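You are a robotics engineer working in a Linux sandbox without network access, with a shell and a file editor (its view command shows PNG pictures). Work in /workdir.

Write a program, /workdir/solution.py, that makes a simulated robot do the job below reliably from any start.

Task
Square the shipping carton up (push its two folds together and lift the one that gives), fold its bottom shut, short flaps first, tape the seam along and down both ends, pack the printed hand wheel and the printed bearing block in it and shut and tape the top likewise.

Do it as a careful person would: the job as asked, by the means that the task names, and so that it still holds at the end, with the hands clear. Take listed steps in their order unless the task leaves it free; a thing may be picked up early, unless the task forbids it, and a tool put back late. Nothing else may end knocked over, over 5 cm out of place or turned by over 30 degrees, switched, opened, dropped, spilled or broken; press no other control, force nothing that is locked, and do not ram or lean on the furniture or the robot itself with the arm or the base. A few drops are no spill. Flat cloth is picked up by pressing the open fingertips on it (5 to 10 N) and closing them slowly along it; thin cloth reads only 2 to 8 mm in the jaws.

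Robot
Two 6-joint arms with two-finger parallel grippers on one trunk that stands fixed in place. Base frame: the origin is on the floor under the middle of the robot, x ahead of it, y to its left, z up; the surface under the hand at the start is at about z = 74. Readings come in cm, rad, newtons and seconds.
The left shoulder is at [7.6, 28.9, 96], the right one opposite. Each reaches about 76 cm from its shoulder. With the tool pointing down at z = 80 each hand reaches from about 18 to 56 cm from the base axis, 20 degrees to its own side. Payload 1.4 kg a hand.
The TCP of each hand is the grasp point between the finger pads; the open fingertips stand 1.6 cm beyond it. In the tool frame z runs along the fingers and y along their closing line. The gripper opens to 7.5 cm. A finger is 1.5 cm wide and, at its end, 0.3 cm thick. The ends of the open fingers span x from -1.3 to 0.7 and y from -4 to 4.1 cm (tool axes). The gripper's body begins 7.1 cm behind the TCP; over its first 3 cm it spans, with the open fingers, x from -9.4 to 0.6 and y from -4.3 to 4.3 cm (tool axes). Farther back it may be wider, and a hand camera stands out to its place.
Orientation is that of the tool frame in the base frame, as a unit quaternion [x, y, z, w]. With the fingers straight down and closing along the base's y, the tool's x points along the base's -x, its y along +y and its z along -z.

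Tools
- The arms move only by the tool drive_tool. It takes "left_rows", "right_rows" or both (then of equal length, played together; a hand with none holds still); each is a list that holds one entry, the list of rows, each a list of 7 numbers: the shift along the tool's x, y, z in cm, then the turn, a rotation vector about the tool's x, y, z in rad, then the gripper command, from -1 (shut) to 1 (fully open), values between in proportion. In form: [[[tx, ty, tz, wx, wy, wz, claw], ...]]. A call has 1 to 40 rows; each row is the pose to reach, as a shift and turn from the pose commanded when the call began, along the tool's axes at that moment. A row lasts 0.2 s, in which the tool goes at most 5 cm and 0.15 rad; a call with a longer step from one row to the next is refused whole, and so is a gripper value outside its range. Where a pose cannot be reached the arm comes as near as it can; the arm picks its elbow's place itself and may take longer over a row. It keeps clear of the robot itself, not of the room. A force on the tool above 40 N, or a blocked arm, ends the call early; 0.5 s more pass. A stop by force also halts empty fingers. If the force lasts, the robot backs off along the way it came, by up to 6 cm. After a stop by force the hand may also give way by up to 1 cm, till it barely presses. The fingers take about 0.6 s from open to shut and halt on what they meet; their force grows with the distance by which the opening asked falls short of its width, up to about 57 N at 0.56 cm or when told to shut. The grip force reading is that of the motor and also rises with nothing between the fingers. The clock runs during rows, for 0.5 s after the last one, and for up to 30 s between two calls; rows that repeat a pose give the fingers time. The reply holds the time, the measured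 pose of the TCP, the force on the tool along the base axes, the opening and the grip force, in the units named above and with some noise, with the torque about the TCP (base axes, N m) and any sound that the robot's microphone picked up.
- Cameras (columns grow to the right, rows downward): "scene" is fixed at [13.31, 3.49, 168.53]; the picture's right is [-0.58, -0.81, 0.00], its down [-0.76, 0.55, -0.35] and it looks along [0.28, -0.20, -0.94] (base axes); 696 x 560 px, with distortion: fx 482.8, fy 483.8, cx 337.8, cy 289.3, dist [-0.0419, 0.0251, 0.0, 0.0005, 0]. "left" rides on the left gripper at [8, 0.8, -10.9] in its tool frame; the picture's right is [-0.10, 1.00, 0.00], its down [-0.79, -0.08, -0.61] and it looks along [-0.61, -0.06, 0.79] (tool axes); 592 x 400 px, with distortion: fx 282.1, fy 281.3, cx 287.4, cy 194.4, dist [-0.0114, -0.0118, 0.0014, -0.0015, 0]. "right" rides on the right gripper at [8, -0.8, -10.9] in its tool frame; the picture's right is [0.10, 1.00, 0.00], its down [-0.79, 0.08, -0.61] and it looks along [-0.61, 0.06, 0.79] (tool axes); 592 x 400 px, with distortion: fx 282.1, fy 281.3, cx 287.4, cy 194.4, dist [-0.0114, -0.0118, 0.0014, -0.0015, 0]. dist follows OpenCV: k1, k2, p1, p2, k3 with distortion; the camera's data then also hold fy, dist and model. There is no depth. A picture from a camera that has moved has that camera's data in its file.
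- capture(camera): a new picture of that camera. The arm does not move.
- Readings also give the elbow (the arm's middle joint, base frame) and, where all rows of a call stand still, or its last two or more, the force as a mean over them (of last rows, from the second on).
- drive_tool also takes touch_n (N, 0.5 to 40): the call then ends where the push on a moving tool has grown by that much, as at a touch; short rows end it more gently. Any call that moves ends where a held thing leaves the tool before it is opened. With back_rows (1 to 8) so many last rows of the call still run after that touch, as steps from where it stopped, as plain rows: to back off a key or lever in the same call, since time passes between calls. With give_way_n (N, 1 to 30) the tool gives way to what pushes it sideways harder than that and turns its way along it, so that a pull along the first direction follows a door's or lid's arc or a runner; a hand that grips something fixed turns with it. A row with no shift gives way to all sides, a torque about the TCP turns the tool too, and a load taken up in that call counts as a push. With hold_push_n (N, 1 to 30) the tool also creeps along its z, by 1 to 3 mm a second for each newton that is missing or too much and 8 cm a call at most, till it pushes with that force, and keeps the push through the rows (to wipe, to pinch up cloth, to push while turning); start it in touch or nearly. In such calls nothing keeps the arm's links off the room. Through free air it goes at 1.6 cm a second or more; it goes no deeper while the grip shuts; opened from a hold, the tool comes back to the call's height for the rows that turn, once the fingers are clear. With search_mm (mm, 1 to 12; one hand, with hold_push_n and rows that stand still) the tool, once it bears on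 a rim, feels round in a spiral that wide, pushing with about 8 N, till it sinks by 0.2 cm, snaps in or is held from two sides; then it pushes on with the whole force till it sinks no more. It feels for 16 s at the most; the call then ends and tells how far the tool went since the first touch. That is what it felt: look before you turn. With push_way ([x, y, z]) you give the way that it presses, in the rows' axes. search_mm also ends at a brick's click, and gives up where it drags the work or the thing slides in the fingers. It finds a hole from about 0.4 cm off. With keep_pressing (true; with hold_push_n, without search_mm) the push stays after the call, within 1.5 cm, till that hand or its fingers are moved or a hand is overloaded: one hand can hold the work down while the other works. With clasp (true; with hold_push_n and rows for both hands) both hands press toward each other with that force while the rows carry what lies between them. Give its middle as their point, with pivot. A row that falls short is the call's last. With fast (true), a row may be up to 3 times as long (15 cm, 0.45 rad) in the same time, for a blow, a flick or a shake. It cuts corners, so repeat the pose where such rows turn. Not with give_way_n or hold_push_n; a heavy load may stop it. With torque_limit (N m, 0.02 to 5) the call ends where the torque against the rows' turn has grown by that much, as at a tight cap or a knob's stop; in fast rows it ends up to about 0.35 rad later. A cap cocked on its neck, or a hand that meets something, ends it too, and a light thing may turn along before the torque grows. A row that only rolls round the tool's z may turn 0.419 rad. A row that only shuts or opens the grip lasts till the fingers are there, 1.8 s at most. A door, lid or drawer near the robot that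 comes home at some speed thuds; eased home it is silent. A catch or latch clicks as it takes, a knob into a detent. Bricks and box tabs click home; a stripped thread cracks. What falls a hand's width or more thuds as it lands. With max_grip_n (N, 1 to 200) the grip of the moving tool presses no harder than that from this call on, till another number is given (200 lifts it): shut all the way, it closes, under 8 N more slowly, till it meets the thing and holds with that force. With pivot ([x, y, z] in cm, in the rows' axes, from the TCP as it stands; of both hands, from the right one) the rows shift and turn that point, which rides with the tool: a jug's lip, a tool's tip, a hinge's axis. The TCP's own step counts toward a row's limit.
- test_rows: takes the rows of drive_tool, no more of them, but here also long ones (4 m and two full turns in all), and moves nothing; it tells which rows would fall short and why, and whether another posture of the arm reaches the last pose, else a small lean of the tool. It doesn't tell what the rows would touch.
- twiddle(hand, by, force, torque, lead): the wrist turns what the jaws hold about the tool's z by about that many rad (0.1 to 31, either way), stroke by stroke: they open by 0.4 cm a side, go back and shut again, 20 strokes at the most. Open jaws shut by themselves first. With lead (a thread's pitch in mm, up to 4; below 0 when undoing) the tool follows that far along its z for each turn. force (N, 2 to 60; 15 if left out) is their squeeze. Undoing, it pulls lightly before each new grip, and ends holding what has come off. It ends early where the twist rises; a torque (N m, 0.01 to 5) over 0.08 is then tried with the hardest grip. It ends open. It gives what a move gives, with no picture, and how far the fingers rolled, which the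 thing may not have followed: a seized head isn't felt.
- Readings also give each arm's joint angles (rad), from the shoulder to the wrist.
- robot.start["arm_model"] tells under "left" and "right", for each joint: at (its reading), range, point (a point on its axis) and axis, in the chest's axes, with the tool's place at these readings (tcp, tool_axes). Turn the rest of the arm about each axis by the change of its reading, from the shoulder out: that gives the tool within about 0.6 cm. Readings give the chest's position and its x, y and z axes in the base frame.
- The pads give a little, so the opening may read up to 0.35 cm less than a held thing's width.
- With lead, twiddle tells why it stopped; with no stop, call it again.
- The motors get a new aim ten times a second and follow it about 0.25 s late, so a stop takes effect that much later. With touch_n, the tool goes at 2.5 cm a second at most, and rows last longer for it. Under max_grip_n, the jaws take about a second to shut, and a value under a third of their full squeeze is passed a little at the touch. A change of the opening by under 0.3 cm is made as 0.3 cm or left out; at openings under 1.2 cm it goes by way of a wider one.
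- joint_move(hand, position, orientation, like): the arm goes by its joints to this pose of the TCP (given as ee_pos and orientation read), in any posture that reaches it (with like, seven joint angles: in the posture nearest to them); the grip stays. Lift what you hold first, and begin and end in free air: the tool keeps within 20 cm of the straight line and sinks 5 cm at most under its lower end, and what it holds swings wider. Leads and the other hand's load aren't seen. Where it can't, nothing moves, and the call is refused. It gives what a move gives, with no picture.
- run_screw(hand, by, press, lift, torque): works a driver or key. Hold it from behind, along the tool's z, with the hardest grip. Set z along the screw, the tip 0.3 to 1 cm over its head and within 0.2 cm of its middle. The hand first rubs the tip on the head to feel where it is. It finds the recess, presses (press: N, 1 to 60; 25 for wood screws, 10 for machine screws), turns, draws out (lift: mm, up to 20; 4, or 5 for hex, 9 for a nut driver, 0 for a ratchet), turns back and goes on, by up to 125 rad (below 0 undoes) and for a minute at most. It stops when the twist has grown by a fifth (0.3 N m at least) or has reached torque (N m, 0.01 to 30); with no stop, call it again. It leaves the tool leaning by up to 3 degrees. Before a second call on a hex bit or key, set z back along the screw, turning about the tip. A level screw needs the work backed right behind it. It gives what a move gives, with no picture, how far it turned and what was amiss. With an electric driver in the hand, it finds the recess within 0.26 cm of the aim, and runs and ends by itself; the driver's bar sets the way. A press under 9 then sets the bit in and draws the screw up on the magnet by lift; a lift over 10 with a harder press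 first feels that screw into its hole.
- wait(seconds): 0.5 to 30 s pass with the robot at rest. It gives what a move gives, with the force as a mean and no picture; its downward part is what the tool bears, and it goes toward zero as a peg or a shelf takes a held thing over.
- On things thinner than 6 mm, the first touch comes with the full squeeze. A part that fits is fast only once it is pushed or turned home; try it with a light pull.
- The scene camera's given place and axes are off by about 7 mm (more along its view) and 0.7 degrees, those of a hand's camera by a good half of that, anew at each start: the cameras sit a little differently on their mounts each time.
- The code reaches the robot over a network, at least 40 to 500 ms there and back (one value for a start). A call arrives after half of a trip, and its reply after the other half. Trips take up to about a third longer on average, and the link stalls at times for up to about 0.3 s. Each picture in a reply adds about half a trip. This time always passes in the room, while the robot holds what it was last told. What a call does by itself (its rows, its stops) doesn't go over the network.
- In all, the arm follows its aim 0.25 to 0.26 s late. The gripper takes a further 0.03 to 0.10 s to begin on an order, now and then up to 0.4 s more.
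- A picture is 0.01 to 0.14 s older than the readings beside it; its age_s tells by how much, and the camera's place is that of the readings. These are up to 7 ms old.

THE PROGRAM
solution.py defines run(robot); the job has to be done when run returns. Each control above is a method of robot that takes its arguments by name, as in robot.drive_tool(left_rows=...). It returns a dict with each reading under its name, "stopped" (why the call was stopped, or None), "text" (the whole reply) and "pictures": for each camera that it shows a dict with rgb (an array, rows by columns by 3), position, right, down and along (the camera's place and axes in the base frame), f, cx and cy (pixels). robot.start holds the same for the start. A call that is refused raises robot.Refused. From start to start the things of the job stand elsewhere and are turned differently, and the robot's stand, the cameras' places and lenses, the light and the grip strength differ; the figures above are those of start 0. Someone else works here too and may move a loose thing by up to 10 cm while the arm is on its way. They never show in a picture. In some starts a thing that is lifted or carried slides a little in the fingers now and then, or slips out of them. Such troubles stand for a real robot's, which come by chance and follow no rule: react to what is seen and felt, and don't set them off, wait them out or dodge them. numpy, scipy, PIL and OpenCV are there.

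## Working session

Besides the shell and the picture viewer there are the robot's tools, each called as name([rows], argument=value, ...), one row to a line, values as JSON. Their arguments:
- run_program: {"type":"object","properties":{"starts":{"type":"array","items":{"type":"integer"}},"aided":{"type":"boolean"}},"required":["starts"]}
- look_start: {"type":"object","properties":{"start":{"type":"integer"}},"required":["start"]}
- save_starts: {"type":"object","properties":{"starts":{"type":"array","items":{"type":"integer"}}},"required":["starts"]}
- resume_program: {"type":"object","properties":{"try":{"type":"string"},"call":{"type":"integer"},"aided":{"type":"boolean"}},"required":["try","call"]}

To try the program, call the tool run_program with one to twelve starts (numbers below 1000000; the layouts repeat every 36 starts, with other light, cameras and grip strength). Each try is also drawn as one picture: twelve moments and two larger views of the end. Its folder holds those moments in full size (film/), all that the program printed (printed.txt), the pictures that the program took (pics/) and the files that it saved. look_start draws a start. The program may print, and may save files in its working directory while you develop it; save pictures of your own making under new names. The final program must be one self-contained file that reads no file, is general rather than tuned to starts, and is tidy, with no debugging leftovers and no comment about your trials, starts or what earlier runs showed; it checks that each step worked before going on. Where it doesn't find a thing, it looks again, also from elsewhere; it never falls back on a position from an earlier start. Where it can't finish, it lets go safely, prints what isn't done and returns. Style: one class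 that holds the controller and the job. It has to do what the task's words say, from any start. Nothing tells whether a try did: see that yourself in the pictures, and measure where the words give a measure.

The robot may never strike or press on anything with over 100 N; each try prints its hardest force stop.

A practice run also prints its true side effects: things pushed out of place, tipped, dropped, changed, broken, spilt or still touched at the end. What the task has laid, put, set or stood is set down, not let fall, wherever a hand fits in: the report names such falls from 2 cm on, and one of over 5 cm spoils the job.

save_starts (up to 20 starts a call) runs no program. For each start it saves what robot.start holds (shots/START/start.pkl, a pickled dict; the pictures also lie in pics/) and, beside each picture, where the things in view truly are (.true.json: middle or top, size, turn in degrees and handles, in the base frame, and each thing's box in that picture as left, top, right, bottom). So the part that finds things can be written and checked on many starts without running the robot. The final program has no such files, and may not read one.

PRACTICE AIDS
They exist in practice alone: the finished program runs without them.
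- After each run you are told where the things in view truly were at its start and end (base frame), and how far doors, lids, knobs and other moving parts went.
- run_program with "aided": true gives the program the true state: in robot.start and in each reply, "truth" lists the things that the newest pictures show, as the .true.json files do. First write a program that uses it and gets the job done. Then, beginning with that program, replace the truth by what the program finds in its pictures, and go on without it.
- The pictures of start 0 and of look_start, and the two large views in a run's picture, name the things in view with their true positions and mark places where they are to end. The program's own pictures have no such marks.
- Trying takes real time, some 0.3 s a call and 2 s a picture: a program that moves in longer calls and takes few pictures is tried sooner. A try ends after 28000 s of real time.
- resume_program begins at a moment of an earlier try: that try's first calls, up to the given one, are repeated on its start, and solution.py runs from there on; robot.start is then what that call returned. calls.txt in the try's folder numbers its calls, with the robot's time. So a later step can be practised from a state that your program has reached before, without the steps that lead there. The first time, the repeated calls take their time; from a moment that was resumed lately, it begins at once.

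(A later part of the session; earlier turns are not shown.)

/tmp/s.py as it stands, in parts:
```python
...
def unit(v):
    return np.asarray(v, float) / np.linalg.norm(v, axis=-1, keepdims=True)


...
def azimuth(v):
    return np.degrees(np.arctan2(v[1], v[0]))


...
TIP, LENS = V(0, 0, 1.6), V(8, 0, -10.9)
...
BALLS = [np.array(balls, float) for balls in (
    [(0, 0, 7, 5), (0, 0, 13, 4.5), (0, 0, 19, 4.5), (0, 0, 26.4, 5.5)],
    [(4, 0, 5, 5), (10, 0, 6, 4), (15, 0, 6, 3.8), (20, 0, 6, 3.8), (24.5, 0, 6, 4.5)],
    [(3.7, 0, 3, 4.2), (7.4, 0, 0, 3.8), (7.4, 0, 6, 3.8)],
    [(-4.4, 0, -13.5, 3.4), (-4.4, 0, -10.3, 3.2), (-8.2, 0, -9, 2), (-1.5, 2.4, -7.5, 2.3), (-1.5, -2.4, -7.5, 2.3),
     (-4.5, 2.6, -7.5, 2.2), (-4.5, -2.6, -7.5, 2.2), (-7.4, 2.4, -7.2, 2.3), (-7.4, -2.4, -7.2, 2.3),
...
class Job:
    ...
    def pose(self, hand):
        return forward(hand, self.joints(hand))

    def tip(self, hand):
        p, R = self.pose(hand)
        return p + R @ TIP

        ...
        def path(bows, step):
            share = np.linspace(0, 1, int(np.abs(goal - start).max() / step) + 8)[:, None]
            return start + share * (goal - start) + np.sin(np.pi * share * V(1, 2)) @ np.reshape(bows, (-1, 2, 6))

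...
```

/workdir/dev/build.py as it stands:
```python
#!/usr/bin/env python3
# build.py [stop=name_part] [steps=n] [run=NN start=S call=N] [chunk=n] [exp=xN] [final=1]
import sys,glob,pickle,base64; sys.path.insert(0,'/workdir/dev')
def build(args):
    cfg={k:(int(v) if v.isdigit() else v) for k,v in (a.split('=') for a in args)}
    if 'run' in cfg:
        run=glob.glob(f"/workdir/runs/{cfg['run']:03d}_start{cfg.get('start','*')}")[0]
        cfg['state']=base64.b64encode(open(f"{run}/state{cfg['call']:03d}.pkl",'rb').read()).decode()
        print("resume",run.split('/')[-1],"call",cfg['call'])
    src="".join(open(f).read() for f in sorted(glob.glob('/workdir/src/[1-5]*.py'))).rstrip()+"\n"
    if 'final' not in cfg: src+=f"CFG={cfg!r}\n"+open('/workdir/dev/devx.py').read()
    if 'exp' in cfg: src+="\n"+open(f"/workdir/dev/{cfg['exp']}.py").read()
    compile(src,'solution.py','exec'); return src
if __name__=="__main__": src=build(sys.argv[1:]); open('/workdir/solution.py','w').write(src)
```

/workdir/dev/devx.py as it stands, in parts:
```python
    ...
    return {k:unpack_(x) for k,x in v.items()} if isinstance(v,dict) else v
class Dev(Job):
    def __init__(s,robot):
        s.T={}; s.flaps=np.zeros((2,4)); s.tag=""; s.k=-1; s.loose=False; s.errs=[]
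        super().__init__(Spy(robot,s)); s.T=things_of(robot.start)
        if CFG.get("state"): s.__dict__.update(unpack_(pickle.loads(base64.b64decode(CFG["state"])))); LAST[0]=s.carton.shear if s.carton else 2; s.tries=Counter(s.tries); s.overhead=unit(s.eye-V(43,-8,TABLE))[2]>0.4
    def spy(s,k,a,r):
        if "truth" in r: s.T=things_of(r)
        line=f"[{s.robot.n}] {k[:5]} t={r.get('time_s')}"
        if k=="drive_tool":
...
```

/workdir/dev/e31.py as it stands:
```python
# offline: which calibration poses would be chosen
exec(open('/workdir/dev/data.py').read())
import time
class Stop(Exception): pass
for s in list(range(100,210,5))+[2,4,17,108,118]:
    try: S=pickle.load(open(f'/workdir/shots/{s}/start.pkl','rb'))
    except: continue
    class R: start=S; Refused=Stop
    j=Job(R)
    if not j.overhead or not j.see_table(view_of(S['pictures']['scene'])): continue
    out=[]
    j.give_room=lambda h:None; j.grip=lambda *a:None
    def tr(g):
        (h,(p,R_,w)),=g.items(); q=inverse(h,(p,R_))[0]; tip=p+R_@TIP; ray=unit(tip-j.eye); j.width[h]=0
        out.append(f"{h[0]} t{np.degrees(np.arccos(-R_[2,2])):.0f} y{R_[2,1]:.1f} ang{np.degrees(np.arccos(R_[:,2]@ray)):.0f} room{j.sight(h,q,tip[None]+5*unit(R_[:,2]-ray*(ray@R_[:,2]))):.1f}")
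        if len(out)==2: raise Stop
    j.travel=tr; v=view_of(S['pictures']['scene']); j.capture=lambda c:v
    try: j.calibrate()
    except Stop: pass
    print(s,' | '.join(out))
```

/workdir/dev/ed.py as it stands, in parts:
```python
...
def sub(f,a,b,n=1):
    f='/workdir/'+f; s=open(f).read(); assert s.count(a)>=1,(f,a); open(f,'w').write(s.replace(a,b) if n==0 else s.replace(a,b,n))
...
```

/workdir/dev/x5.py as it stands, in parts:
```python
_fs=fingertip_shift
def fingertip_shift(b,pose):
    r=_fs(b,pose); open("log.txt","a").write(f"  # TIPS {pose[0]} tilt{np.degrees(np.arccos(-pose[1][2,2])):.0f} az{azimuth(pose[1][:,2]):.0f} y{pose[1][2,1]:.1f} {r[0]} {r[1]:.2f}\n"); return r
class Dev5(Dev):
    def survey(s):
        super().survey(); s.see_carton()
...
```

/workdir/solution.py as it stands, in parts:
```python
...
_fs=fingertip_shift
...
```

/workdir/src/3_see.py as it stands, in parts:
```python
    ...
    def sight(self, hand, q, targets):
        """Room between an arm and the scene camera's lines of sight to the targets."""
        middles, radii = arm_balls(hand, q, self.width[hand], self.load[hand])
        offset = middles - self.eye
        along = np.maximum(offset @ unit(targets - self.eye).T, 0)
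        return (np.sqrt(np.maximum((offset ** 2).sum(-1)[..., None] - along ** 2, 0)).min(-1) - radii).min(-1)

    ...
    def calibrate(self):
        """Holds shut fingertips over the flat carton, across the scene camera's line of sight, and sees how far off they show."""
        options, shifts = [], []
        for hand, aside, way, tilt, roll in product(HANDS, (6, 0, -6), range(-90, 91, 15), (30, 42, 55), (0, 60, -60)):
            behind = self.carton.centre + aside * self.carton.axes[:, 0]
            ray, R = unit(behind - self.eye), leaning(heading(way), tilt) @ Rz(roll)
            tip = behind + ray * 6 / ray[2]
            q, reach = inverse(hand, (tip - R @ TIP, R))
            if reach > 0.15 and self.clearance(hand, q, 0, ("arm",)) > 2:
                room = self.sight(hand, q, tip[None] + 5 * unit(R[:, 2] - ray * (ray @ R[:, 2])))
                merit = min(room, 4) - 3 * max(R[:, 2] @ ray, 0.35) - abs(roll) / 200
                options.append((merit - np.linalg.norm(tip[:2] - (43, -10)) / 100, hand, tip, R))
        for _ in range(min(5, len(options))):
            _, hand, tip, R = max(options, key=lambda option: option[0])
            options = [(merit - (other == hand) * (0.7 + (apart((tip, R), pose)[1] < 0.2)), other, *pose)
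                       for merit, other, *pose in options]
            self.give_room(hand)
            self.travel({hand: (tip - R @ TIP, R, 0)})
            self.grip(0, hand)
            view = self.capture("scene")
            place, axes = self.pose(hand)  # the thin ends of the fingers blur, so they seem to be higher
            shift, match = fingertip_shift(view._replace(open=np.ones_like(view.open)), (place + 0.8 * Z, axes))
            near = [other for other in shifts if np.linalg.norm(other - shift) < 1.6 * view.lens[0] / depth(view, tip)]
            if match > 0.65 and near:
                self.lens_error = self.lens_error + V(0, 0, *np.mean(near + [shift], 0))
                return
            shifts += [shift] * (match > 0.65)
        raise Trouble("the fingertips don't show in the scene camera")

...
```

```bash
cd /workdir && python - <<'EOF'
import sys,re; sys.path.insert(0,'dev')
from ed import *
sub('src/3_see.py','''                room = self.sight(hand, q, tip[None] + 5 * unit(R[:, 2] - ray * (ray @ R[:, 2])))
                merit = min(room, 4) - 3 * max(R[:, 2] @ ray, 0.35) - abs(roll) / 200
''','''                ahead = unit(R[:, 2] - ray * (ray @ R[:, 2]))
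                lead = ((TIP - BALLS[3][:, :3]) @ R.T @ ahead - BALLS[3][:, 3]).min()
                merit = min(lead, 3) + min(self.sight(hand, q, tip[None] + 3 * ahead), 2) - 3 * max(R[:, 2] @ ray, 0.35) - abs(roll) / 200
''')
sub('dev/e31.py',"room{j.sight(h,q,tip[None]+5*unit(R_[:,2]-ray*(ray@R_[:,2]))):.1f}","lead{((TIP - BALLS[3][:, :3]) @ R_.T @ unit(R_[:,2]-ray*(ray@R_[:,2])) - BALLS[3][:, 3]).min():.1f}")
EOF
python dev/e31.py;  python dev/build.py steps=1 exp=x5
```

```text
115 l t55 y0.0 ang60 lead1.6 | r t55 y0.7 ang56 lead3.6
125 r t42 y0.0 ang70 lead3.8 | r t55 y-0.0 ang78 lead5.0
130 r t55 y-0.0 ang72 lead3.7 | r t55 y-0.0 ang76 lead4.4
145 r t55 y-0.0 ang72 lead3.6 | r t55 y-0.0 ang76 lead4.3
155 r t55 y-0.0 ang71 lead3.4 | r t55 y-0.0 ang75 lead4.2
160 r t55 y-0.0 ang70 lead3.4 | r t55 y-0.0 ang67 lead2.9
170 r t55 y-0.0 ang71 lead3.6 | r t55 y-0.0 ang74 lead4.0
180 r t55 y-0.0 ang69 lead3.1 | r t55 y-0.0 ang69 lead3.1
190 r t55 y-0.0 ang73 lead3.8 | r t55 y-0.0 ang77 lead4.6
195 l t42 y-0.0 ang82 lead5.3 | r t42 y-0.0 ang75 lead4.3
200 r t55 y-0.0 ang70 lead3.3 | r t55 y-0.0 ang73 lead3.9
205 r t55 y-0.0 ang69 lead3.1 | r t55 y-0.0 ang70 lead3.4
2 r t55 y-0.0 ang78 lead4.8 | l t55 y0.0 ang68 lead3.2
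4 l t55 y0.0 ang74 lead4.6 | r t55 y0.0 ang74 lead4.6
17 r t55 y-0.0 ang74 lead4.2 | r t42 y0.0 ang71 lead3.7
118 l t55 y0.0 ang80 lead5.1 | r t55 y0.0 ang76 lead4.4
```

```bash
cd /workdir && python - <<'EOF'
s=open('dev/devx.py').read()
s=s.replace("class Dev(Job):",'''_fs=fingertip_shift
def fingertip_shift(b,pose):
    r=_fs(b,pose); open("log.txt","a").write(f"  # TIPS {pose[0]} tilt{np.degrees(np.arccos(-pose[1][2,2])):.0f} az{azimuth(pose[1][:,2]):.0f} y{pose[1][2,1]:.1f} {r[0]} {r[1]:.2f}\\n"); return r
class Dev(Job):''',1)
open('dev/devx.py','w').write(s)
EOF
python dev/build.py
```

```text
(no output)
```

run_program(starts=[113,114,115,116,118,124,125,126,127,128], aided=true)

```text
start 113: the program ran to its end; ended at 570 s after 198 calls; force stops 0; side effects: none; picture: runs/106_start113/film.png
truly, at the start (base frame, cm): shipping carton middle [43.2, -20.5, 74.2], turned -90.0 degrees; printed hand wheel middle [30.4, 1.7, 75.5], turned -97.0 degrees; shipping carton inside top [39.0, -20.5, 81.8], turned -90.0 degrees; printed bearing block middle [53.9, -5.1, 75.7], turned -125.0 degrees; shipping carton front bottom flap middle [34.6, -20.5, 74.2], turned to 0.0 degrees (shut 90.0, open 0.0); shipping carton left bottom flap middle [35.0, -17.5, 74.8], turned to 0.0 degrees (shut 90.0, open 0.0); shipping carton back bottom flap middle [34.6, -35.5, 75.1], turned to 0.0 degrees (shut 90.0, open 0.0); shipping carton left wall middle [43.2, -17.5, 74.8], turned to 2.0 degrees (shut 90.0, open 0.0); shipping carton back wall middle [43.2, -35.5, 75.1], turned to 178.0 degrees (shut 90.0, open 0.0); shipping carton left top flap middle [51.4, -17.5, 74.8], turned to 0.0 degrees (shut 90.0, open 0.0); shipping carton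 front top flap middle [51.8, -20.5, 74.2], turned to 0.0 degrees (shut 90.0, open 0.0); shipping carton back top flap middle [51.8, -35.5, 75.1], turned to 0.0 degrees (shut 90.0, open 0.0); red tape gun middle [46.6, -59.1, 76.9], turned 10.0 degrees
truly, at the end (base frame, cm): shipping carton middle [38.1, -15.1, 86.4], turned -24.0 degrees; printed hand wheel middle [30.3, 5.0, 75.5], turned -144.0 degrees; shipping carton inside top [41.3, -8.1, 90.6], turned -24.0 degrees; printed bearing block middle [54.9, 5.3, 75.7], turned 147.0 degrees; shipping carton front bottom flap middle [38.2, -15.0, 95.0], turned to 1.2 degrees (shut 90.0, open 0.0); shipping carton left bottom flap middle [35.3, -5.5, 90.5], turned to 94.3 degrees (shut 90.0, open 0.0); shipping carton left wall middle [31.9, -3.8, 86.4], turned to 87.6 degrees (shut 90.0, open 0.0); shipping carton front top flap middle [38.2, -15.0, 77.8], turned to 0.8 degrees (shut 90.0, open 0.0); shipping carton right bottom flap middle [47.9, -10.9, 90.6], turned to 93.7 degrees (shut 90.0, open 0.0); shipping carton right wall middle [51.3, -12.6, 86.4], turned to 87.6 degrees (shut 90.0, open 0.0); shipping carton back bottom flap middle [45.1, -1.2, 95.0], turned to -1.2 degrees (shut 90.0, open 0.0); shipping carton left top flap middle [31.8, -3.8, 78.2], turned to -0.4 degrees (shut 90.0, open 0.0); shipping carton back wall middle [45.0, -1.3, 86.4], turned to 92.4 degrees (shut 90.0, open 0.0); shipping carton back top flap middle [45.0, -1.4, 77.8], turned to 1.0 degrees (shut 90.0, open 0.0); red tape gun middle [46.6, -59.1, 76.9], turned 10.0 degrees
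truly, parts that move: shipping carton front bottom flap turns from 90 (shut) to 0 (open) degrees: 0 at the start, -3.3 to 4.1 on the way, 1.2 at the end; shipping carton left bottom flap turns from 90 (shut) to 0 (open) degrees: 0 at the start, 0 to 159.5 on the way, 94.3 at the end; shipping carton back bottom flap turns from 90 (shut) to 0 (open) degrees: 0 at the start, -8.2 to 0.5 on the way, -1.2 at the end; shipping carton left wall turns from 90 (shut) to 0 (open) degrees: 2 at the start, 2 to 135 on the way, 87.6 at the end; shipping carton back wall turns from 90 (shut) to 0 (open) degrees: 178 at the start, 45 to 178 on the way, 92.4 at the end; shipping carton left top flap turns from 90 (shut) to 0 (open) degrees: 0 at the start, -0.4 to 0 on the way, -0.4 at the end; shipping carton front top flap turns from 90 (shut) to 0 (open) degrees: 0 at the start, 0 to 4 on the way, 0.8 at the end; shipping carton back top flap turns from 90 (shut) to 0 (open) degrees: 0 at the start, 0 to 1 on the way, 1 at the end
T1 open the flat carton @13: the block was moved open_up>make_room>clear_away>store>pick>see_close
Not done: could not turn the carton for its long bottom flaps nor do what comes after it. Last trouble: the block was moved

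start 114: the program ran to its end; ended at 1371 s after 539 calls; force stops 0; side effects: none; picture: runs/106_start114/film.png
truly, at the start (base frame, cm): shipping carton middle [47.1, -20.2, 74.2], turned -75.0 degrees; printed hand wheel middle [46.2, 1.4, 75.5], turned 130.0 degrees; shipping carton inside top [43.0, -21.4, 81.8], turned -75.0 degrees; printed bearing block middle [36.6, -1.6, 75.7], turned 74.0 degrees; shipping carton front bottom flap middle [38.8, -22.5, 74.2], turned to 0.0 degrees (shut 90.0, open 0.0); shipping carton back bottom flap middle [42.8, -37.0, 75.1], turned to 0.0 degrees (shut 90.0, open 0.0); shipping carton left bottom flap middle [38.4, -19.5, 74.8], turned to 0.0 degrees (shut 90.0, open 0.0); shipping carton back wall middle [51.1, -34.7, 75.1], turned to 178.0 degrees (shut 90.0, open 0.0); shipping carton left wall middle [46.3, -17.3, 74.8], turned to 2.0 degrees (shut 90.0, open 0.0); shipping carton front top flap middle [55.4, -17.9, 74.2], turned to 0.0 degrees (shut 90.0, open 0.0); shipping carton left top flap middle [54.2, -15.1, 74.8], turned to 0.0 degrees (shut 90.0, open 0.0); shipping carton back top flap middle [59.4, -32.4, 75.1], turned to 0.0 degrees (shut 90.0, open 0.0); red tape gun middle [53.5, -56.3, 76.9], turned 16.0 degrees
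truly, at the end (base frame, cm): shipping carton middle [48.6, 7.3, 79.0], turned -12.0 degrees; printed hand wheel middle [42.8, -2.0, 76.2], turned -93.0 degrees; printed bearing block middle [47.8, 2.6, 76.4], turned -13.0 degrees; red tape gun middle [53.8, -57.2, 76.9], turned 17.0 degrees; stepper driver middle [46.5, -74.0, 75.1], turned 82.0 degrees; stepper driver middle [53.9, -74.0, 75.1], turned -5.0 degrees; stepper driver middle [50.2, -79.5, 75.1], turned -98.0 degrees; stepper driver middle [57.7, -79.5, 75.1], turned 100.0 degrees
truly, parts that move: shipping carton front bottom flap turns from 90 (shut) to 0 (open) degrees: 0 at the start, 0 to 90.5 on the way, 90.1 at the end; shipping carton back bottom flap turns from 90 (shut) to 0 (open) degrees: 0 at the start, -6.3 to 90.7 on the way, 90.1 at the end; shipping carton left bottom flap turns from 90 (shut) to 0 (open) degrees: 0 at the start, -0.2 to 157.3 on the way, 89.9 at the end; shipping carton back wall turns from 90 (shut) to 0 (open) degrees: 178 at the start, 45 to 178 on the way, 90.9 at the end; shipping carton left wall turns from 90 (shut) to 0 (open) degrees: 2 at the start, 2 to 135 on the way, 89.1 at the end; shipping carton front top flap turns from 90 (shut) to 0 (open) degrees: 0 at the start, -1.2 to 90.6 on the way, 90.6 at the end; shipping carton left top flap turns from 90 (shut) to 0 (open) degrees: 0 at the start, -8.3 to 155.7 on the way, 95.7 at the end; shipping carton back top flap turns from 90 (shut) to 0 (open) degrees: 0 at the start, -1.1 to 90.5 on the way, 90.4 at the end
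END None calls 539 t 1371 err [-0.4  0.5]
Done: the carton is packed and taped.

start 115: the program ran to its end; ended at 1236 s after 466 calls; force stops 0; side effects: none; picture: runs/106_start115/film.png
truly, at the start (base frame, cm): printed hand wheel middle [23.9, 12.1, 75.5], turned 75.0 degrees; shipping carton inside top [46.7, -5.4, 81.8], turned -179.0 degrees; printed bearing block middle [48.1, 9.4, 75.7], turned -25.0 degrees; red tape gun middle [41.6, -49.1, 76.9], turned 10.0 degrees; stepper driver middle [36.5, -64.0, 75.1], turned 82.0 degrees; stepper driver middle [43.9, -64.0, 75.1], turned -5.0 degrees; stepper driver middle [32.7, -69.5, 75.1], turned -90.0 degrees; stepper driver middle [40.2, -69.5, 75.1], turned -98.0 degrees; stepper driver middle [47.7, -69.5, 75.1], turned 100.0 degrees; fan mount middle [29.2, -86.0, 74.7], turned -90.0 degrees; shipping carton back top flap middle [32.0, -18.6, 75.1], turned to 0.0 degrees (shut 90.0, open 0.0); control unit middle [43.2, -86.0, 78.6], turned -90.0 degrees; shipping carton right top flap middle [29.0, -18.3, 74.4], turned to -0.0 degrees (shut 90.0, open 0.0); shipping carton front top flap middle [47.0, -18.2, 74.2], turned to 0.0 degrees (shut 90.0, open 0.0); shipping carton left top flap middle [50.0, -17.8, 74.8], turned to 0.0 degrees (shut 90.0, open 0.0)
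truly, at the end (base frame, cm): shipping carton middle [45.6, 0.9, 79.0], turned -18.0 degrees; printed hand wheel middle [38.6, -9.8, 76.2], turned -105.0 degrees; red tape gun middle [42.5, -48.7, 76.9], turned 8.0 degrees; stepper driver middle [36.5, -64.0, 75.1], turned 82.0 degrees; stepper driver middle [43.9, -64.0, 75.1], turned -5.0 degrees; stepper driver middle [32.7, -69.5, 75.1], turned -90.0 degrees; stepper driver middle [40.2, -69.5, 75.1], turned -98.0 degrees; stepper driver middle [47.7, -69.5, 75.1], turned 100.0 degrees; control unit middle [43.2, -86.0, 78.6], turned -90.0 degrees; shipping carton back wall middle [41.1, -13.8, 79.0], turned to 91.4 degrees (shut 90.0, open 0.0); shipping carton back top flap middle [42.3, -10.2, 83.8], turned to 90.6 degrees (shut 90.0, open 0.0); shipping carton back bottom flap middle [42.3, -10.2, 74.2], turned to 90.0 degrees (shut 90.0, open 0.0); shipping carton right top flap middle [49.9, -8.7, 82.9], turned to 97.7 degrees (shut 90.0, open 0.0)
truly, parts that move: shipping carton back top flap turns from 90 (shut) to 0 (open) degrees: 0 at the start, -2.9 to 90.8 on the way, 90.6 at the end; shipping carton right top flap turns from 90 (shut) to 0 (open) degrees: -0 at the start, -1.5 to 156.1 on the way, 97.7 at the end; shipping carton front top flap turns from 90 (shut) to 0 (open) degrees: 0 at the start, -1.6 to 90.8 on the way, 90.8 at the end; shipping carton left top flap turns from 90 (shut) to 0 (open) degrees: 0 at the start, -8.2 to 157.2 on the way, 101.3 at the end; shipping carton left wall turns from 90 (shut) to 0 (open) degrees: 2 at the start, 2 to 135 on the way, 88.6 at the end; shipping carton front bottom flap turns from 90 (shut) to 0 (open) degrees: 0 at the start, -1.7 to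 90.7 on the way, 90 at the end; shipping carton left bottom flap turns from 90 (shut) to 0 (open) degrees: 0 at the start, 0 to 159.8 on the way, 89.9 at the end; shipping carton back wall turns from 90 (shut) to 0 (open) degrees: 178 at the start, 45 to 178 on the way, 91.4 at the end
END None calls 466 t 1236 err [ 0.1 -0.2]
Done: the carton is packed and taped.

start 116: the program ran to its end; ended at 947 s after 296 calls; force stops 1, the hardest at 45 N; side effects: none; picture: runs/106_start116/film.png
truly, at the start (base frame, cm): shipping carton middle [49.6, -17.5, 74.2], turned -103.0 degrees; printed hand wheel middle [52.1, 9.9, 75.5], turned 8.0 degrees; shipping carton inside top [45.5, -16.5, 81.8], turned -103.0 degrees; printed bearing block middle [44.0, 3.8, 75.7], turned -54.0 degrees; shipping carton back bottom flap middle [37.8, -30.0, 75.1], turned to 0.0 degrees (shut 90.0, open 0.0); shipping carton front bottom flap middle [41.2, -15.5, 74.2], turned to 0.0 degrees (shut 90.0, open 0.0); shipping carton left bottom flap middle [42.3, -12.6, 74.8], turned to 0.0 degrees (shut 90.0, open 0.0); shipping carton back wall middle [46.2, -32.0, 75.1], turned to 178.0 degrees (shut 90.0, open 0.0); shipping carton left wall middle [50.3, -14.5, 74.8], turned to 2.0 degrees (shut 90.0, open 0.0); shipping carton back top flap middle [54.6, -34.1, 75.1], turned to 0.0 degrees (shut 90.0, open 0.0); shipping carton left top flap middle [58.4, -16.5, 74.8], turned to 0.0 degrees (shut 90.0, open 0.0); shipping carton front top flap middle [58.0, -19.5, 74.2], turned to 0.0 degrees (shut 90.0, open 0.0); red tape gun middle [48.8, -52.7, 76.9], turned 13.0 degrees
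truly, at the end (base frame, cm): printed hand wheel middle [56.5, 12.7, 75.5], turned -14.0 degrees; printed bearing block middle [33.8, 14.5, 75.7], turned -33.0 degrees; red tape gun middle [48.8, -52.7, 76.9], turned 13.0 degrees; stepper driver middle [46.5, -69.0, 75.1], turned 82.0 degrees; stepper driver middle [53.9, -69.0, 75.1], turned -5.0 degrees; stepper driver middle [50.2, -74.5, 75.1], turned -98.0 degrees; stepper driver middle [57.7, -74.5, 75.1], turned 100.0 degrees
truly, parts that move: shipping carton back bottom flap turns from 90 (shut) to 0 (open) degrees: 0 at the start, -5.9 to 12.3 on the way, 1 at the end; shipping carton front bottom flap turns from 90 (shut) to 0 (open) degrees: 0 at the start, -3 to 70 on the way, 29.9 at the end; shipping carton left bottom flap turns from 90 (shut) to 0 (open) degrees: 0 at the start, 0 to 157.4 on the way, 94.3 at the end; shipping carton back wall turns from 90 (shut) to 0 (open) degrees: 178 at the start, 45 to 178 on the way, 92.2 at the end; shipping carton left wall turns from 90 (shut) to 0 (open) degrees: 2 at the start, 2 to 135 on the way, 87.8 at the end; shipping carton back top flap turns from 90 (shut) to 0 (open) degrees: 0 at the start, -1.3 to 4 on the way, 1.3 at the end; shipping carton left top flap turns from 90 (shut) to 0 (open) degrees: 0 at the start, -1.2 to 0 on the way, -0.6 at the end; shipping carton front top flap turns from 90 (shut) to 0 (open) degrees: 0 at the start, -2.8 to 9.6 on the way, 0.8 at the end
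T6 square the carton @107: the fingers missed the flap twist>twist
T7 square the carton @125: stopped in row 8 (left hand): the force on the tool passed its limit at 45  twist>twist>g
T11 turn the carton for it @166: the fingers missed the flap turn
T14 turn the carton for it @210: the fingers missed the flap turn
T17 turn the carton for it @233: a pose is out of reach turn
T17 turn the carton for it @253: the carton is not to be seen see_carton
T17 turn the carton for it @274: the carton is not to be seen see_carton
T17 turn the carton for it @295: the carton is not to be seen see_carton
Not done: could not turn the carton for its long bottom flaps nor do what comes after it. Last trouble: the carton is not to be seen

start 118: the program ran to its end; ended at 801 s after 311 calls; force stops 0; side effects: none; picture: runs/106_start118/film.png
truly, at the start (base frame, cm): printed hand wheel middle [59.0, 1.0, 75.5], turned -139.0 degrees; shipping carton inside top [49.0, -15.5, 81.8], turned -90.0 degrees; printed bearing block middle [43.4, 11.3, 75.7], turned 150.0 degrees; shipping carton back bottom flap middle [44.6, -30.5, 75.1], turned to 0.0 degrees (shut 90.0, open 0.0); shipping carton front bottom flap middle [44.6, -15.5, 74.2], turned to 0.0 degrees (shut 90.0, open 0.0); shipping carton right bottom flap middle [45.0, -33.5, 74.4], turned to -0.0 degrees (shut 90.0, open 0.0); shipping carton left bottom flap middle [45.0, -12.5, 74.8], turned to 0.0 degrees (shut 90.0, open 0.0); shipping carton back wall middle [53.2, -30.5, 75.1], turned to 178.0 degrees (shut 90.0, open 0.0); shipping carton right wall middle [53.2, -33.5, 74.4], turned to 2.0 degrees (shut 90.0, open 0.0); shipping carton left wall middle [53.2, -12.5, 74.8],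 turned to 2.0 degrees (shut 90.0, open 0.0); shipping carton back top flap middle [61.8, -30.5, 75.1], turned to 0.0 degrees (shut 90.0, open 0.0); shipping carton right top flap middle [61.4, -33.5, 74.4], turned to -0.0 degrees (shut 90.0, open 0.0); shipping carton front top flap middle [61.8, -15.5, 74.2], turned to 0.0 degrees (shut 90.0, open 0.0); shipping carton left top flap middle [61.4, -12.5, 74.8], turned to 0.0 degrees (shut 90.0, open 0.0)
truly, at the end (base frame, cm): shipping carton middle [45.4, -17.8, 79.0], turned -176.0 degrees; printed hand wheel middle [55.3, 8.7, 75.5], turned -148.0 degrees; shipping carton back top flap middle [43.7, -2.5, 87.6], turned to 0.1 degrees (shut 90.0, open 0.0); shipping carton back wall middle [43.7, -2.5, 79.0], turned to 92.6 degrees (shut 90.0, open 0.0); shipping carton back bottom flap middle [43.9, -6.3, 74.2], turned to 90.3 degrees (shut 90.0, open 0.0); shipping carton left top flap middle [55.1, -9.4, 87.2], turned to 1.3 degrees (shut 90.0, open 0.0); shipping carton left wall middle [55.2, -9.3, 79.0], turned to 87.4 degrees (shut 90.0, open 0.0); red tape gun middle [51.0, -50.3, 76.9], turned 33.0 degrees; shipping carton left bottom flap middle [51.4, -9.8, 74.6], turned to 90.2 degrees (shut 90.0, open 0.0); shipping carton right top flap middle [34.0, -10.9, 87.2], turned to 1.2 degrees (shut 90.0, open 0.0); shipping carton right bottom flap middle [37.7, -10.5, 74.6], turned to 90.3 degrees (shut 90.0, open 0.0); shipping carton right wall middle [33.9, -10.9, 79.0], turned to 87.4 degrees (shut 90.0, open 0.0); shipping carton front top flap middle [45.4, -17.8, 87.6], turned to -0.1 degrees (shut 90.0, open 0.0); shipping carton front bottom flap middle [45.1, -13.9, 74.2], turned to 90.3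 degrees (shut 90.0, open 0.0); stepper driver middle [51.5, -69.0, 75.1], turned 82.0 degrees; stepper driver middle [58.9, -69.0, 75.1], turned -5.0 degrees
truly, parts that move: shipping carton back bottom flap turns from 90 (shut) to 0 (open) degrees: 0 at the start, -9.8 to 90.4 on the way, 90.3 at the end; shipping carton front bottom flap turns from 90 (shut) to 0 (open) degrees: 0 at the start, -1.8 to 90.4 on the way, 90.3 at the end; shipping carton right bottom flap turns from 90 (shut) to 0 (open) degrees: -0 at the start, -0 to 157.8 on the way, 90.3 at the end; shipping carton left bottom flap turns from 90 (shut) to 0 (open) degrees: 0 at the start, 0 to 158.7 on the way, 90.2 at the end; shipping carton back wall turns from 90 (shut) to 0 (open) degrees: 178 at the start, 45 to 178 on the way, 92.6 at the end; shipping carton right wall turns from 90 (shut) to 0 (open) degrees: 2 at the start, 2 to 135 on the way, 87.4 at the end; shipping carton left wall turns from 90 (shut) to 0 (open) degrees: 2 at the start, 2 to 135 on the way, 87.4 at the end; shipping carton back top flap turns from 90 (shut) to 0 (open) degrees: 0 at the start, -1 to 3.3 on the way, 0.1 at the end
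T12 pack the block @252: the block was moved pack>pick>see_close
T14 pack the wheel @273: the wheel was moved pack>pick>see_close
T15 pack the wheel @280: the wheel was moved pack>store>pick>see_close
T16 pack the wheel @287: the wheel was moved pack>pick>see_close
T17 pack the wheel @294: the wheel was moved pack>store>pick>see_close
T18 pack the wheel @300: the wheel was moved pack>pick>see_close
T19 pack the wheel @307: the wheel was moved pack>store>pick>see_close
Not done: could not pack the wheel nor do what comes after it. Last trouble: the wheel was moved

start 124: the program ran to its end; ended at 2143 s after 920 calls; force stops 2, the hardest at 43 N; side effects: none; picture: runs/106_start124/film.png
truly, at the start (base frame, cm): shipping carton middle [35.1, -19.6, 74.2], turned -70.0 degrees; printed hand wheel middle [58.1, 4.3, 75.5], turned -122.0 degrees; shipping carton inside top [31.1, -21.0, 81.8], turned -70.0 degrees; printed bearing block middle [32.5, 1.6, 75.7], turned -133.0 degrees; shipping carton front bottom flap middle [26.9, -22.5, 74.2], turned to 0.0 degrees (shut 90.0, open 0.0); shipping carton back bottom flap middle [32.0, -36.6, 75.1], turned to 0.0 degrees (shut 90.0, open 0.0); shipping carton left bottom flap middle [26.3, -19.5, 74.8], turned to 0.0 degrees (shut 90.0, open 0.0); shipping carton back wall middle [40.1, -33.7, 75.1], turned to 178.0 degrees (shut 90.0, open 0.0); shipping carton left wall middle [34.1, -16.8, 74.8], turned to 2.0 degrees (shut 90.0, open 0.0); shipping carton front top flap middle [43.2, -16.7, 74.2], turned to 0.0 degrees (shut 90.0, open 0.0); shipping carton left top flap middle [41.8, -14.0, 74.8], turned to 0.0 degrees (shut 90.0, open 0.0); shipping carton back top flap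 middle [48.2, -30.8, 75.1], turned to 0.0 degrees (shut 90.0, open 0.0); red tape gun middle [44.3, -53.9, 76.9], turned 10.0 degrees
truly, at the end (base frame, cm): shipping carton middle [33.1, 0.2, 79.0], turned -81.0 degrees; printed hand wheel middle [22.9, -0.7, 75.8], turned 107.0 degrees; red tape gun middle [43.4, -55.3, 76.9], turned 29.0 degrees; stepper driver middle [41.5, -74.0, 75.1], turned 82.0 degrees; stepper driver middle [48.9, -74.0, 75.1], turned -5.0 degrees; stepper driver middle [37.7, -79.5, 75.1], turned -90.0 degrees; stepper driver middle [45.2, -79.5, 75.1], turned -98.0 degrees; stepper driver middle [52.7, -79.5, 75.1], turned 100.0 degrees; fan mount middle [34.2, -96.0, 74.7], turned -90.0 degrees; control unit middle [48.2, -96.0, 78.6], turned -90.0 degrees; carton leaflet middle [74.6, -38.9, 87.3], turned -97.0 degrees; shipping carton left wall middle [23.9, 9.7, 78.9], turned to 90.9 degrees (shut 90.0, open 0.0); shipping carton left top flap middle [24.4, 5.9, 83.4], turned to 90.0 degrees (shut 90.0, open 0.0)
truly, parts that move: shipping carton front bottom flap turns from 90 (shut) to 0 (open) degrees: 0 at the start, -1.5 to 90.6 on the way, 89.9 at the end; shipping carton back bottom flap turns from 90 (shut) to 0 (open) degrees: 0 at the start, -6.1 to 90.7 on the way, 90 at the end; shipping carton left bottom flap turns from 90 (shut) to 0 (open) degrees: 0 at the start, -5.1 to 156.1 on the way, 89.7 at the end; shipping carton back wall turns from 90 (shut) to 0 (open) degrees: 178 at the start, 45 to 178 on the way, 89.1 at the end; shipping carton left wall turns from 90 (shut) to 0 (open) degrees: 2 at the start, 2 to 135 on the way, 90.9 at the end; shipping carton front top flap turns from 90 (shut) to 0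 (open) degrees: 0 at the start, -16.7 to 90.6 on the way, 90.3 at the end; shipping carton left top flap turns from 90 (shut) to 0 (open) degrees: 0 at the start, -7.2 to 132.9 on the way, 90 at the end; shipping carton back top flap turns from 90 (shut) to 0 (open) degrees: 0 at the start, -12.5 to 90.5 on the way, 90.3 at the end
T13 pack the block @261: the block was moved pack>pick>see_close
T17 fold the short top fla @330: stopped in row 2 (left hand): the force on the tool passed its limit at 43  fold
T25 tape the top @608: stopped in row 4 (right hand): the force on the tool passed its limit at 40 tape>tape_wall><genexpr>>roll>roll
T26 slide the carton to ta @621: a pose is out of reach shove>clasp
T27 slide the carton to ta @623: a pose is out of reach shove>clasp
T28 slide the carton to ta @625: a pose is out of reach shove>clasp
T29 tape the top @681: the right arm was held back tape>tape_top>roll_top>roll>roll
T29 tape the top @684: the right arm was held back withdraw>leave_seam
T30 tape the top @755: the right arm was held back tape>tape_top>roll_top>roll>roll
T30 tape the top @758: the right arm was held back withdraw>leave_seam
T31 tape the top @830: the right arm was held back tape>tape_top>roll_top>roll>roll
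T31 tape the top @833: the right arm was held back withdraw>leave_seam
T32 tape the top @904: the right arm was held back tape>tape_top>roll_top>roll>roll
T32 tape the top @907: the right arm was held back withdraw>leave_seam
Not done: could not tape the top nor do what comes after it. Last trouble: the right arm was held back

start 125: the program ran to its end; ended at 1131 s after 444 calls; force stops 0; side effects: none; picture: runs/106_start125/film.png
truly, at the start (base frame, cm): shipping carton middle [44.7, -24.8, 74.2], turned -83.0 degrees; printed hand wheel middle [38.3, 1.7, 75.5], turned 49.0 degrees; shipping carton inside top [40.6, -25.4, 81.8], turned -83.0 degrees; printed bearing block middle [54.2, 0.3, 75.7], turned 75.0 degrees; shipping carton back bottom flap middle [38.1, -40.8, 75.1], turned to 0.0 degrees (shut 90.0, open 0.0); shipping carton back wall middle [46.6, -39.7, 75.1], turned to 178.0 degrees (shut 90.0, open 0.0); shipping carton front bottom flap middle [36.2, -25.9, 74.2], turned to 0.0 degrees (shut 90.0, open 0.0); shipping carton left bottom flap middle [36.2, -22.9, 74.8], turned to 0.0 degrees (shut 90.0, open 0.0); shipping carton back top flap middle [55.2, -38.6, 75.1], turned to 0.0 degrees (shut 90.0, open 0.0); shipping carton left wall middle [44.4, -21.9, 74.8], turned to 2.0 degrees (shut 90.0, open 0.0); red tape gun middle [49.0, -60.4, 76.9], turned 13.0 degrees; shipping carton front top flap middle [53.3, -23.8, 74.2], turned to 0.0 degrees (shut 90.0, open 0.0); shipping carton left top flap middle [52.5, -20.8, 74.8], turned to 0.0 degrees (shut 90.0, open 0.0); stepper driver middle [41.5, -74.0, 75.1], turned 82.0 degrees; stepper driver middle [48.9, -74.0, 75.1], turned -5.0 degrees
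truly, at the end (base frame, cm): shipping carton middle [47.7, 2.0, 79.0], turned -23.0 degrees; printed hand wheel middle [40.5, -6.0, 76.2], turned 169.0 degrees; shipping carton inside top [44.7, -5.1, 74.8], turned -23.0 degrees; printed bearing block middle [45.2, -1.1, 76.3], turned -24.0 degrees; red tape gun middle [49.0, -60.9, 76.9], turned 12.0 degrees; stepper driver middle [41.5, -74.0, 75.1], turned 82.0 degrees; stepper driver middle [48.9, -74.0, 75.1], turned -5.0 degrees; stepper driver middle [45.2, -79.5, 75.1], turned -98.0 degrees; stepper driver middle [52.7, -79.5, 75.1], turned 100.0 degrees; control unit middle [48.2, -96.0, 78.6], turned -90.0 degrees; control board leaflet middle [73.6, -96.0, 87.3], turned -90.0 degrees
truly, parts that move: shipping carton back bottom flap turns from 90 (shut) to 0 (open) degrees: 0 at the start, -6.4 to 90.4 on the way, 90 at the end; shipping carton back wall turns from 90 (shut) to 0 (open) degrees: 178 at the start, 46.3 to 178 on the way, 91.1 at the end; shipping carton front bottom flap turns from 90 (shut) to 0 (open) degrees: 0 at the start, -2.2 to 90.8 on the way, 90 at the end; shipping carton left bottom flap turns from 90 (shut) to 0 (open) degrees: 0 at the start, 0 to 160.6 on the way, 89.7 at the end; shipping carton back top flap turns from 90 (shut) to 0 (open) degrees: 0 at the start, -1.9 to 90.7 on the way, 90.7 at the end; shipping carton left wall turns from 90 (shut) to 0 (open) degrees: 2 at the start, 2 to 133.7 on the way, 88.9 at the end; shipping carton front top flap turns from 90 (shut) to 0 (open) degrees: 0 at the start, -0.4 to 90.6 on the way, 90.4 at the end; shipping carton left top flap turns from 90 (shut) to 0 (open) degrees: 0 at the start, -8.3 to 157.2 on the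 way, 95.5 at the end
T1 open the flat carton @13: the block was moved open_up>make_room>clear_away>store>pick>see_close
END None calls 444 t 1131 err [ 0.4 -0.3]
Done: the carton is packed and taped.

start 126: the program ran to its end; ended at 1934 s after 905 calls; force stops 0; side effects: none; picture: runs/106_start126/film.png
truly, at the start (base frame, cm): shipping carton middle [44.7, -12.5, 74.2], turned -89.0 degrees; printed hand wheel middle [35.5, 9.3, 75.5], turned 100.0 degrees; shipping carton inside top [40.5, -12.6, 81.8], turned -89.0 degrees; printed bearing block middle [47.3, 11.1, 75.7], turned 165.0 degrees; shipping carton back bottom flap middle [36.5, -27.7, 75.1], turned to 0.0 degrees (shut 90.0, open 0.0); shipping carton front bottom flap middle [36.1, -12.7, 74.2], turned to 0.0 degrees (shut 90.0, open 0.0); shipping carton back wall middle [45.1, -27.5, 75.1], turned to 178.0 degrees (shut 90.0, open 0.0); shipping carton left bottom flap middle [36.4, -9.7, 74.8], turned to 0.0 degrees (shut 90.0, open 0.0); shipping carton left wall middle [44.6, -9.5, 74.8], turned to 2.0 degrees (shut 90.0, open 0.0); shipping carton back top flap middle [53.7, -27.2, 75.1], turned to 0.0 degrees (shut 90.0, open 0.0); shipping carton front top flap middle [53.3, -12.3, 74.2], turned to 0.0 degrees (shut 90.0, open 0.0); shipping carton left top flap middle [52.9, -9.3, 74.8], turned to 0.0 degrees (shut 90.0, open 0.0); red tape gun middle [50.8, -51.5, 76.9], turned 3.0 degrees
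truly, at the end (base frame, cm): shipping carton middle [39.0, -11.7, 86.4], turned -27.0 degrees; printed hand wheel middle [31.2, 10.9, 75.5], turned 64.0 degrees; shipping carton inside top [42.6, -4.9, 90.6], turned -27.0 degrees; printed bearing block middle [53.0, 14.5, 75.7], turned 162.0 degrees; red tape gun middle [41.9, -49.3, 76.9], turned 22.0 degrees; stepper driver middle [41.5, -64.0, 75.1], turned 82.0 degrees; stepper driver middle [37.7, -69.5, 75.1], turned -90.0 degrees; stepper driver middle [48.9, -64.0, 75.1], turned -5.0 degrees; stepper driver middle [45.2, -69.5, 75.1], turned -98.0 degrees; stepper driver middle [52.7, -69.5, 75.1], turned 100.0 degrees; fan mount middle [34.2, -86.0, 74.7], turned -90.0 degrees; control unit middle [48.2, -86.0, 78.6], turned -90.0 degrees; shipping carton front top flap middle [39.0, -11.7, 77.8], turned to -0.4 degrees (shut 90.0, open 0.0)
truly, parts that move: shipping carton back bottom flap turns from 90 (shut) to 0 (open) degrees: 0 at the start, -8.1 to 90.6 on the way, 90.3 at the end; shipping carton front bottom flap turns from 90 (shut) to 0 (open) degrees: 0 at the start, -0.1 to 90.7 on the way, 90.5 at the end; shipping carton back wall turns from 90 (shut) to 0 (open) degrees: 178 at the start, 45 to 178 on the way, 92 at the end; shipping carton left bottom flap turns from 90 (shut) to 0 (open) degrees: 0 at the start, -1.9 to 158.4 on the way, 95.9 at the end; shipping carton left wall turns from 90 (shut) to 0 (open) degrees: 2 at the start, 2 to 135 on the way, 88 at the end; shipping carton back top flap turns from 90 (shut) to 0 (open) degrees: 0 at the start, -2.7 to 7.7 on the way, 1.8 at the end; shipping carton front top flap turns from 90 (shut) to 0 (open) degrees: 0 at the start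, -6.1 to 4.8 on the way, -0.4 at the end; shipping carton left top flap turns from 90 (shut) to 0 (open) degrees: 0 at the start, 0 to 0 on the way, -0 at the end
T9 tape the bottom @277: the gun does not meet the carton tape>tape_near_end>feel
T11 tape the bottom @423: the gun does not meet the carton tape>tape_near_end>feel
T13 tape the bottom @577: the gun does not meet the carton tape>tape_near_end>feel
T14 tape the bottom @721: the gun does not meet the carton tape>tape_near_end>feel
T16 tape the bottom @880: the gun does not meet the carton tape>tape_near_end>feel
Not done: could not tape the bottom nor do what comes after it. Last trouble: the gun does not meet the carton

start 127: the program ran to its end; ended at 1313 s after 553 calls; force stops 0; side effects: none; picture: runs/106_start127/film.png
truly, at the start (base frame, cm): shipping carton middle [51.1, -16.5, 74.2], turned -91.0 degrees; printed hand wheel middle [45.6, 7.1, 75.5], turned 140.0 degrees; shipping carton inside top [46.9, -16.4, 81.8], turned -91.0 degrees; printed bearing block middle [32.5, -1.9, 75.7], turned 8.0 degrees; shipping carton back bottom flap middle [42.2, -31.3, 75.1], turned to 0.0 degrees (shut 90.0, open 0.0); shipping carton front bottom flap middle [42.5, -16.3, 74.2], turned to 0.0 degrees (shut 90.0, open 0.0); shipping carton left bottom flap middle [42.9, -13.3, 74.8], turned to 0.0 degrees (shut 90.0, open 0.0); shipping carton back wall middle [50.8, -31.4, 75.1], turned to 178.0 degrees (shut 90.0, open 0.0); shipping carton left wall middle [51.2, -13.4, 74.8], turned to 2.0 degrees (shut 90.0, open 0.0); red tape gun middle [43.8, -50.8, 76.9], turned 5.0 degrees; shipping carton back top flap middle [59.5, -31.6, 75.1], turned to 0.0 degrees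 (shut 90.0, open 0.0); shipping carton front top flap middle [59.7, -16.6, 74.2], turned to 0.0 degrees (shut 90.0, open 0.0); shipping carton left top flap middle [59.4, -13.6, 74.8], turned to 0.0 degrees (shut 90.0, open 0.0); carton leaflet middle [74.1, -18.4, 87.3], turned -85.0 degrees
truly, at the end (base frame, cm): shipping carton middle [48.6, 2.6, 79.0], turned -21.0 degrees; shipping carton inside top [45.9, -4.5, 74.8], turned -21.0 degrees; printed bearing block middle [46.6, 0.0, 76.3], turned 156.0 degrees; red tape gun middle [44.4, -50.9, 76.9], turned 7.0 degrees; stepper driver middle [41.5, -69.0, 75.1], turned 82.0 degrees; stepper driver middle [48.9, -69.0, 75.1], turned -5.0 degrees; stepper driver middle [37.7, -74.5, 75.1], turned -90.0 degrees; stepper driver middle [45.2, -74.5, 75.1], turned -98.0 degrees; stepper driver middle [52.7, -74.5, 75.1], turned 100.0 degrees; fan mount middle [34.2, -91.0, 74.7], turned -90.0 degrees; control unit middle [48.2, -91.0, 78.6], turned -90.0 degrees; shipping carton back wall middle [43.3, -11.8, 79.0], turned to 90.7 degrees (shut 90.0, open 0.0)
truly, parts that move: shipping carton back bottom flap turns from 90 (shut) to 0 (open) degrees: 0 at the start, -6.5 to 90.7 on the way, 90 at the end; shipping carton front bottom flap turns from 90 (shut) to 0 (open) degrees: 0 at the start, -2.4 to 90.7 on the way, 90.2 at the end; shipping carton left bottom flap turns from 90 (shut) to 0 (open) degrees: 0 at the start, 0 to 159.3 on the way, 90 at the end; shipping carton back wall turns from 90 (shut) to 0 (open) degrees: 178 at the start, 45 to 178 on the way, 90.7 at the end; shipping carton left wall turns from 90 (shut) to 0 (open) degrees: 2 at the start, 2 to 135 on the way, 89.3 at the end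; shipping carton back top flap turns from 90 (shut) to 0 (open) degrees: 0 at the start, -3.3 to 90.7 on the way, 90.7 at the end; shipping carton front top flap turns from 90 (shut) to 0 (open) degrees: 0 at the start, -1 to 90.8 on the way, 90.7 at the end; shipping carton left top flap turns from 90 (shut) to 0 (open) degrees: 0 at the start, -8.2 to 156.6 on the way, 97.2 at the end
END None calls 553 t 1312 err [ 0.2 -0.8]
Done: the carton is packed and taped.

start 128: the program ran to its end; ended at 1227 s after 478 calls; force stops 0; side effects: none; picture: runs/106_start128/film.png
truly, at the start (base frame, cm): shipping carton middle [42.9, -26.7, 74.2], turned -1.0 degrees; printed hand wheel middle [48.8, -9.9, 75.5], turned 41.0 degrees; shipping carton inside top [42.8, -30.9, 81.8], turned -1.0 degrees; printed bearing block middle [35.8, 3.7, 75.7], turned 122.0 degrees; shipping carton left wall middle [39.8, -26.6, 74.8], turned to 2.0 degrees (shut 90.0, open 0.0); shipping carton left bottom flap middle [39.7, -34.9, 74.8], turned to 0.0 degrees (shut 90.0, open 0.0); shipping carton left top flap middle [40.0, -18.4, 74.8], turned to 0.0 degrees (shut 90.0, open 0.0); shipping carton front bottom flap middle [42.7, -35.3, 74.2], turned to 0.0 degrees (shut 90.0, open 0.0); shipping carton front top flap middle [43.0, -18.1, 74.2], turned to 0.0 degrees (shut 90.0, open 0.0); red tape gun middle [47.7, -49.5, 76.9], turned 14.0 degrees; shipping carton back wall middle [57.8, -26.9, 75.1], turned to 178.0 degrees (shut 90.0, open 0.0); shipping carton back bottom flap middle [57.7, -35.6, 75.1], turned to 0.0 degrees (shut 90.0, open 0.0); shipping carton back top flap middle [58.0, -18.3, 75.1], turned to 0.0 degrees (shut 90.0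, open 0.0); shipping carton right top flap middle [61.0, -18.7, 74.4], turned to -0.0 degrees (shut 90.0, open 0.0)
truly, at the end (base frame, cm): shipping carton middle [46.1, 3.4, 79.0], turned -17.0 degrees; printed bearing block middle [44.3, -0.6, 76.3], turned -20.0 degrees; red tape gun middle [48.7, -49.9, 76.9], turned 13.0 degrees; stepper driver middle [41.5, -74.0, 75.1], turned 82.0 degrees; stepper driver middle [48.9, -74.0, 75.1], turned -5.0 degrees; shipping carton back wall middle [41.8, -11.4, 79.0], turned to 90.6 degrees (shut 90.0, open 0.0); control unit middle [48.2, -96.0, 78.6], turned -90.0 degrees; carton leaflet middle [81.0, -29.0, 87.3], turned -92.0 degrees; shipping carton back top flap middle [42.9, -7.7, 83.8], turned to 90.6 degrees (shut 90.0, open 0.0)
truly, parts that move: shipping carton left wall turns from 90 (shut) to 0 (open) degrees: 2 at the start, 2 to 135 on the way, 89.4 at the end; shipping carton left bottom flap turns from 90 (shut) to 0 (open) degrees: 0 at the start, 0 to 159.5 on the way, 89.8 at the end; shipping carton left top flap turns from 90 (shut) to 0 (open) degrees: 0 at the start, -8.2 to 155.4 on the way, 94.5 at the end; shipping carton front bottom flap turns from 90 (shut) to 0 (open) degrees: 0 at the start, -0.3 to 90.6 on the way, 90.1 at the end; shipping carton front top flap turns from 90 (shut) to 0 (open) degrees: 0 at the start, -0.6 to 90.6 on the way, 90.6 at the end; shipping carton back wall turns from 90 (shut) to 0 (open) degrees: 178 at the start, 45 to 178 on the way, 90.6 at the end; shipping carton back bottom flap turns from 90 (shut) to 0 (open) degrees: 0 at the start, -7.3 to 90.6 on the way, 90.1 at the end; shipping carton back top flap turns from 90 (shut) to 0 (open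) degrees: 0 at the start, -0.5 to 90.6 on the way, 90.6 at the end
END None calls 478 t 1227 err [ 0.4 -0.8]
Done: the carton is packed and taped.
```

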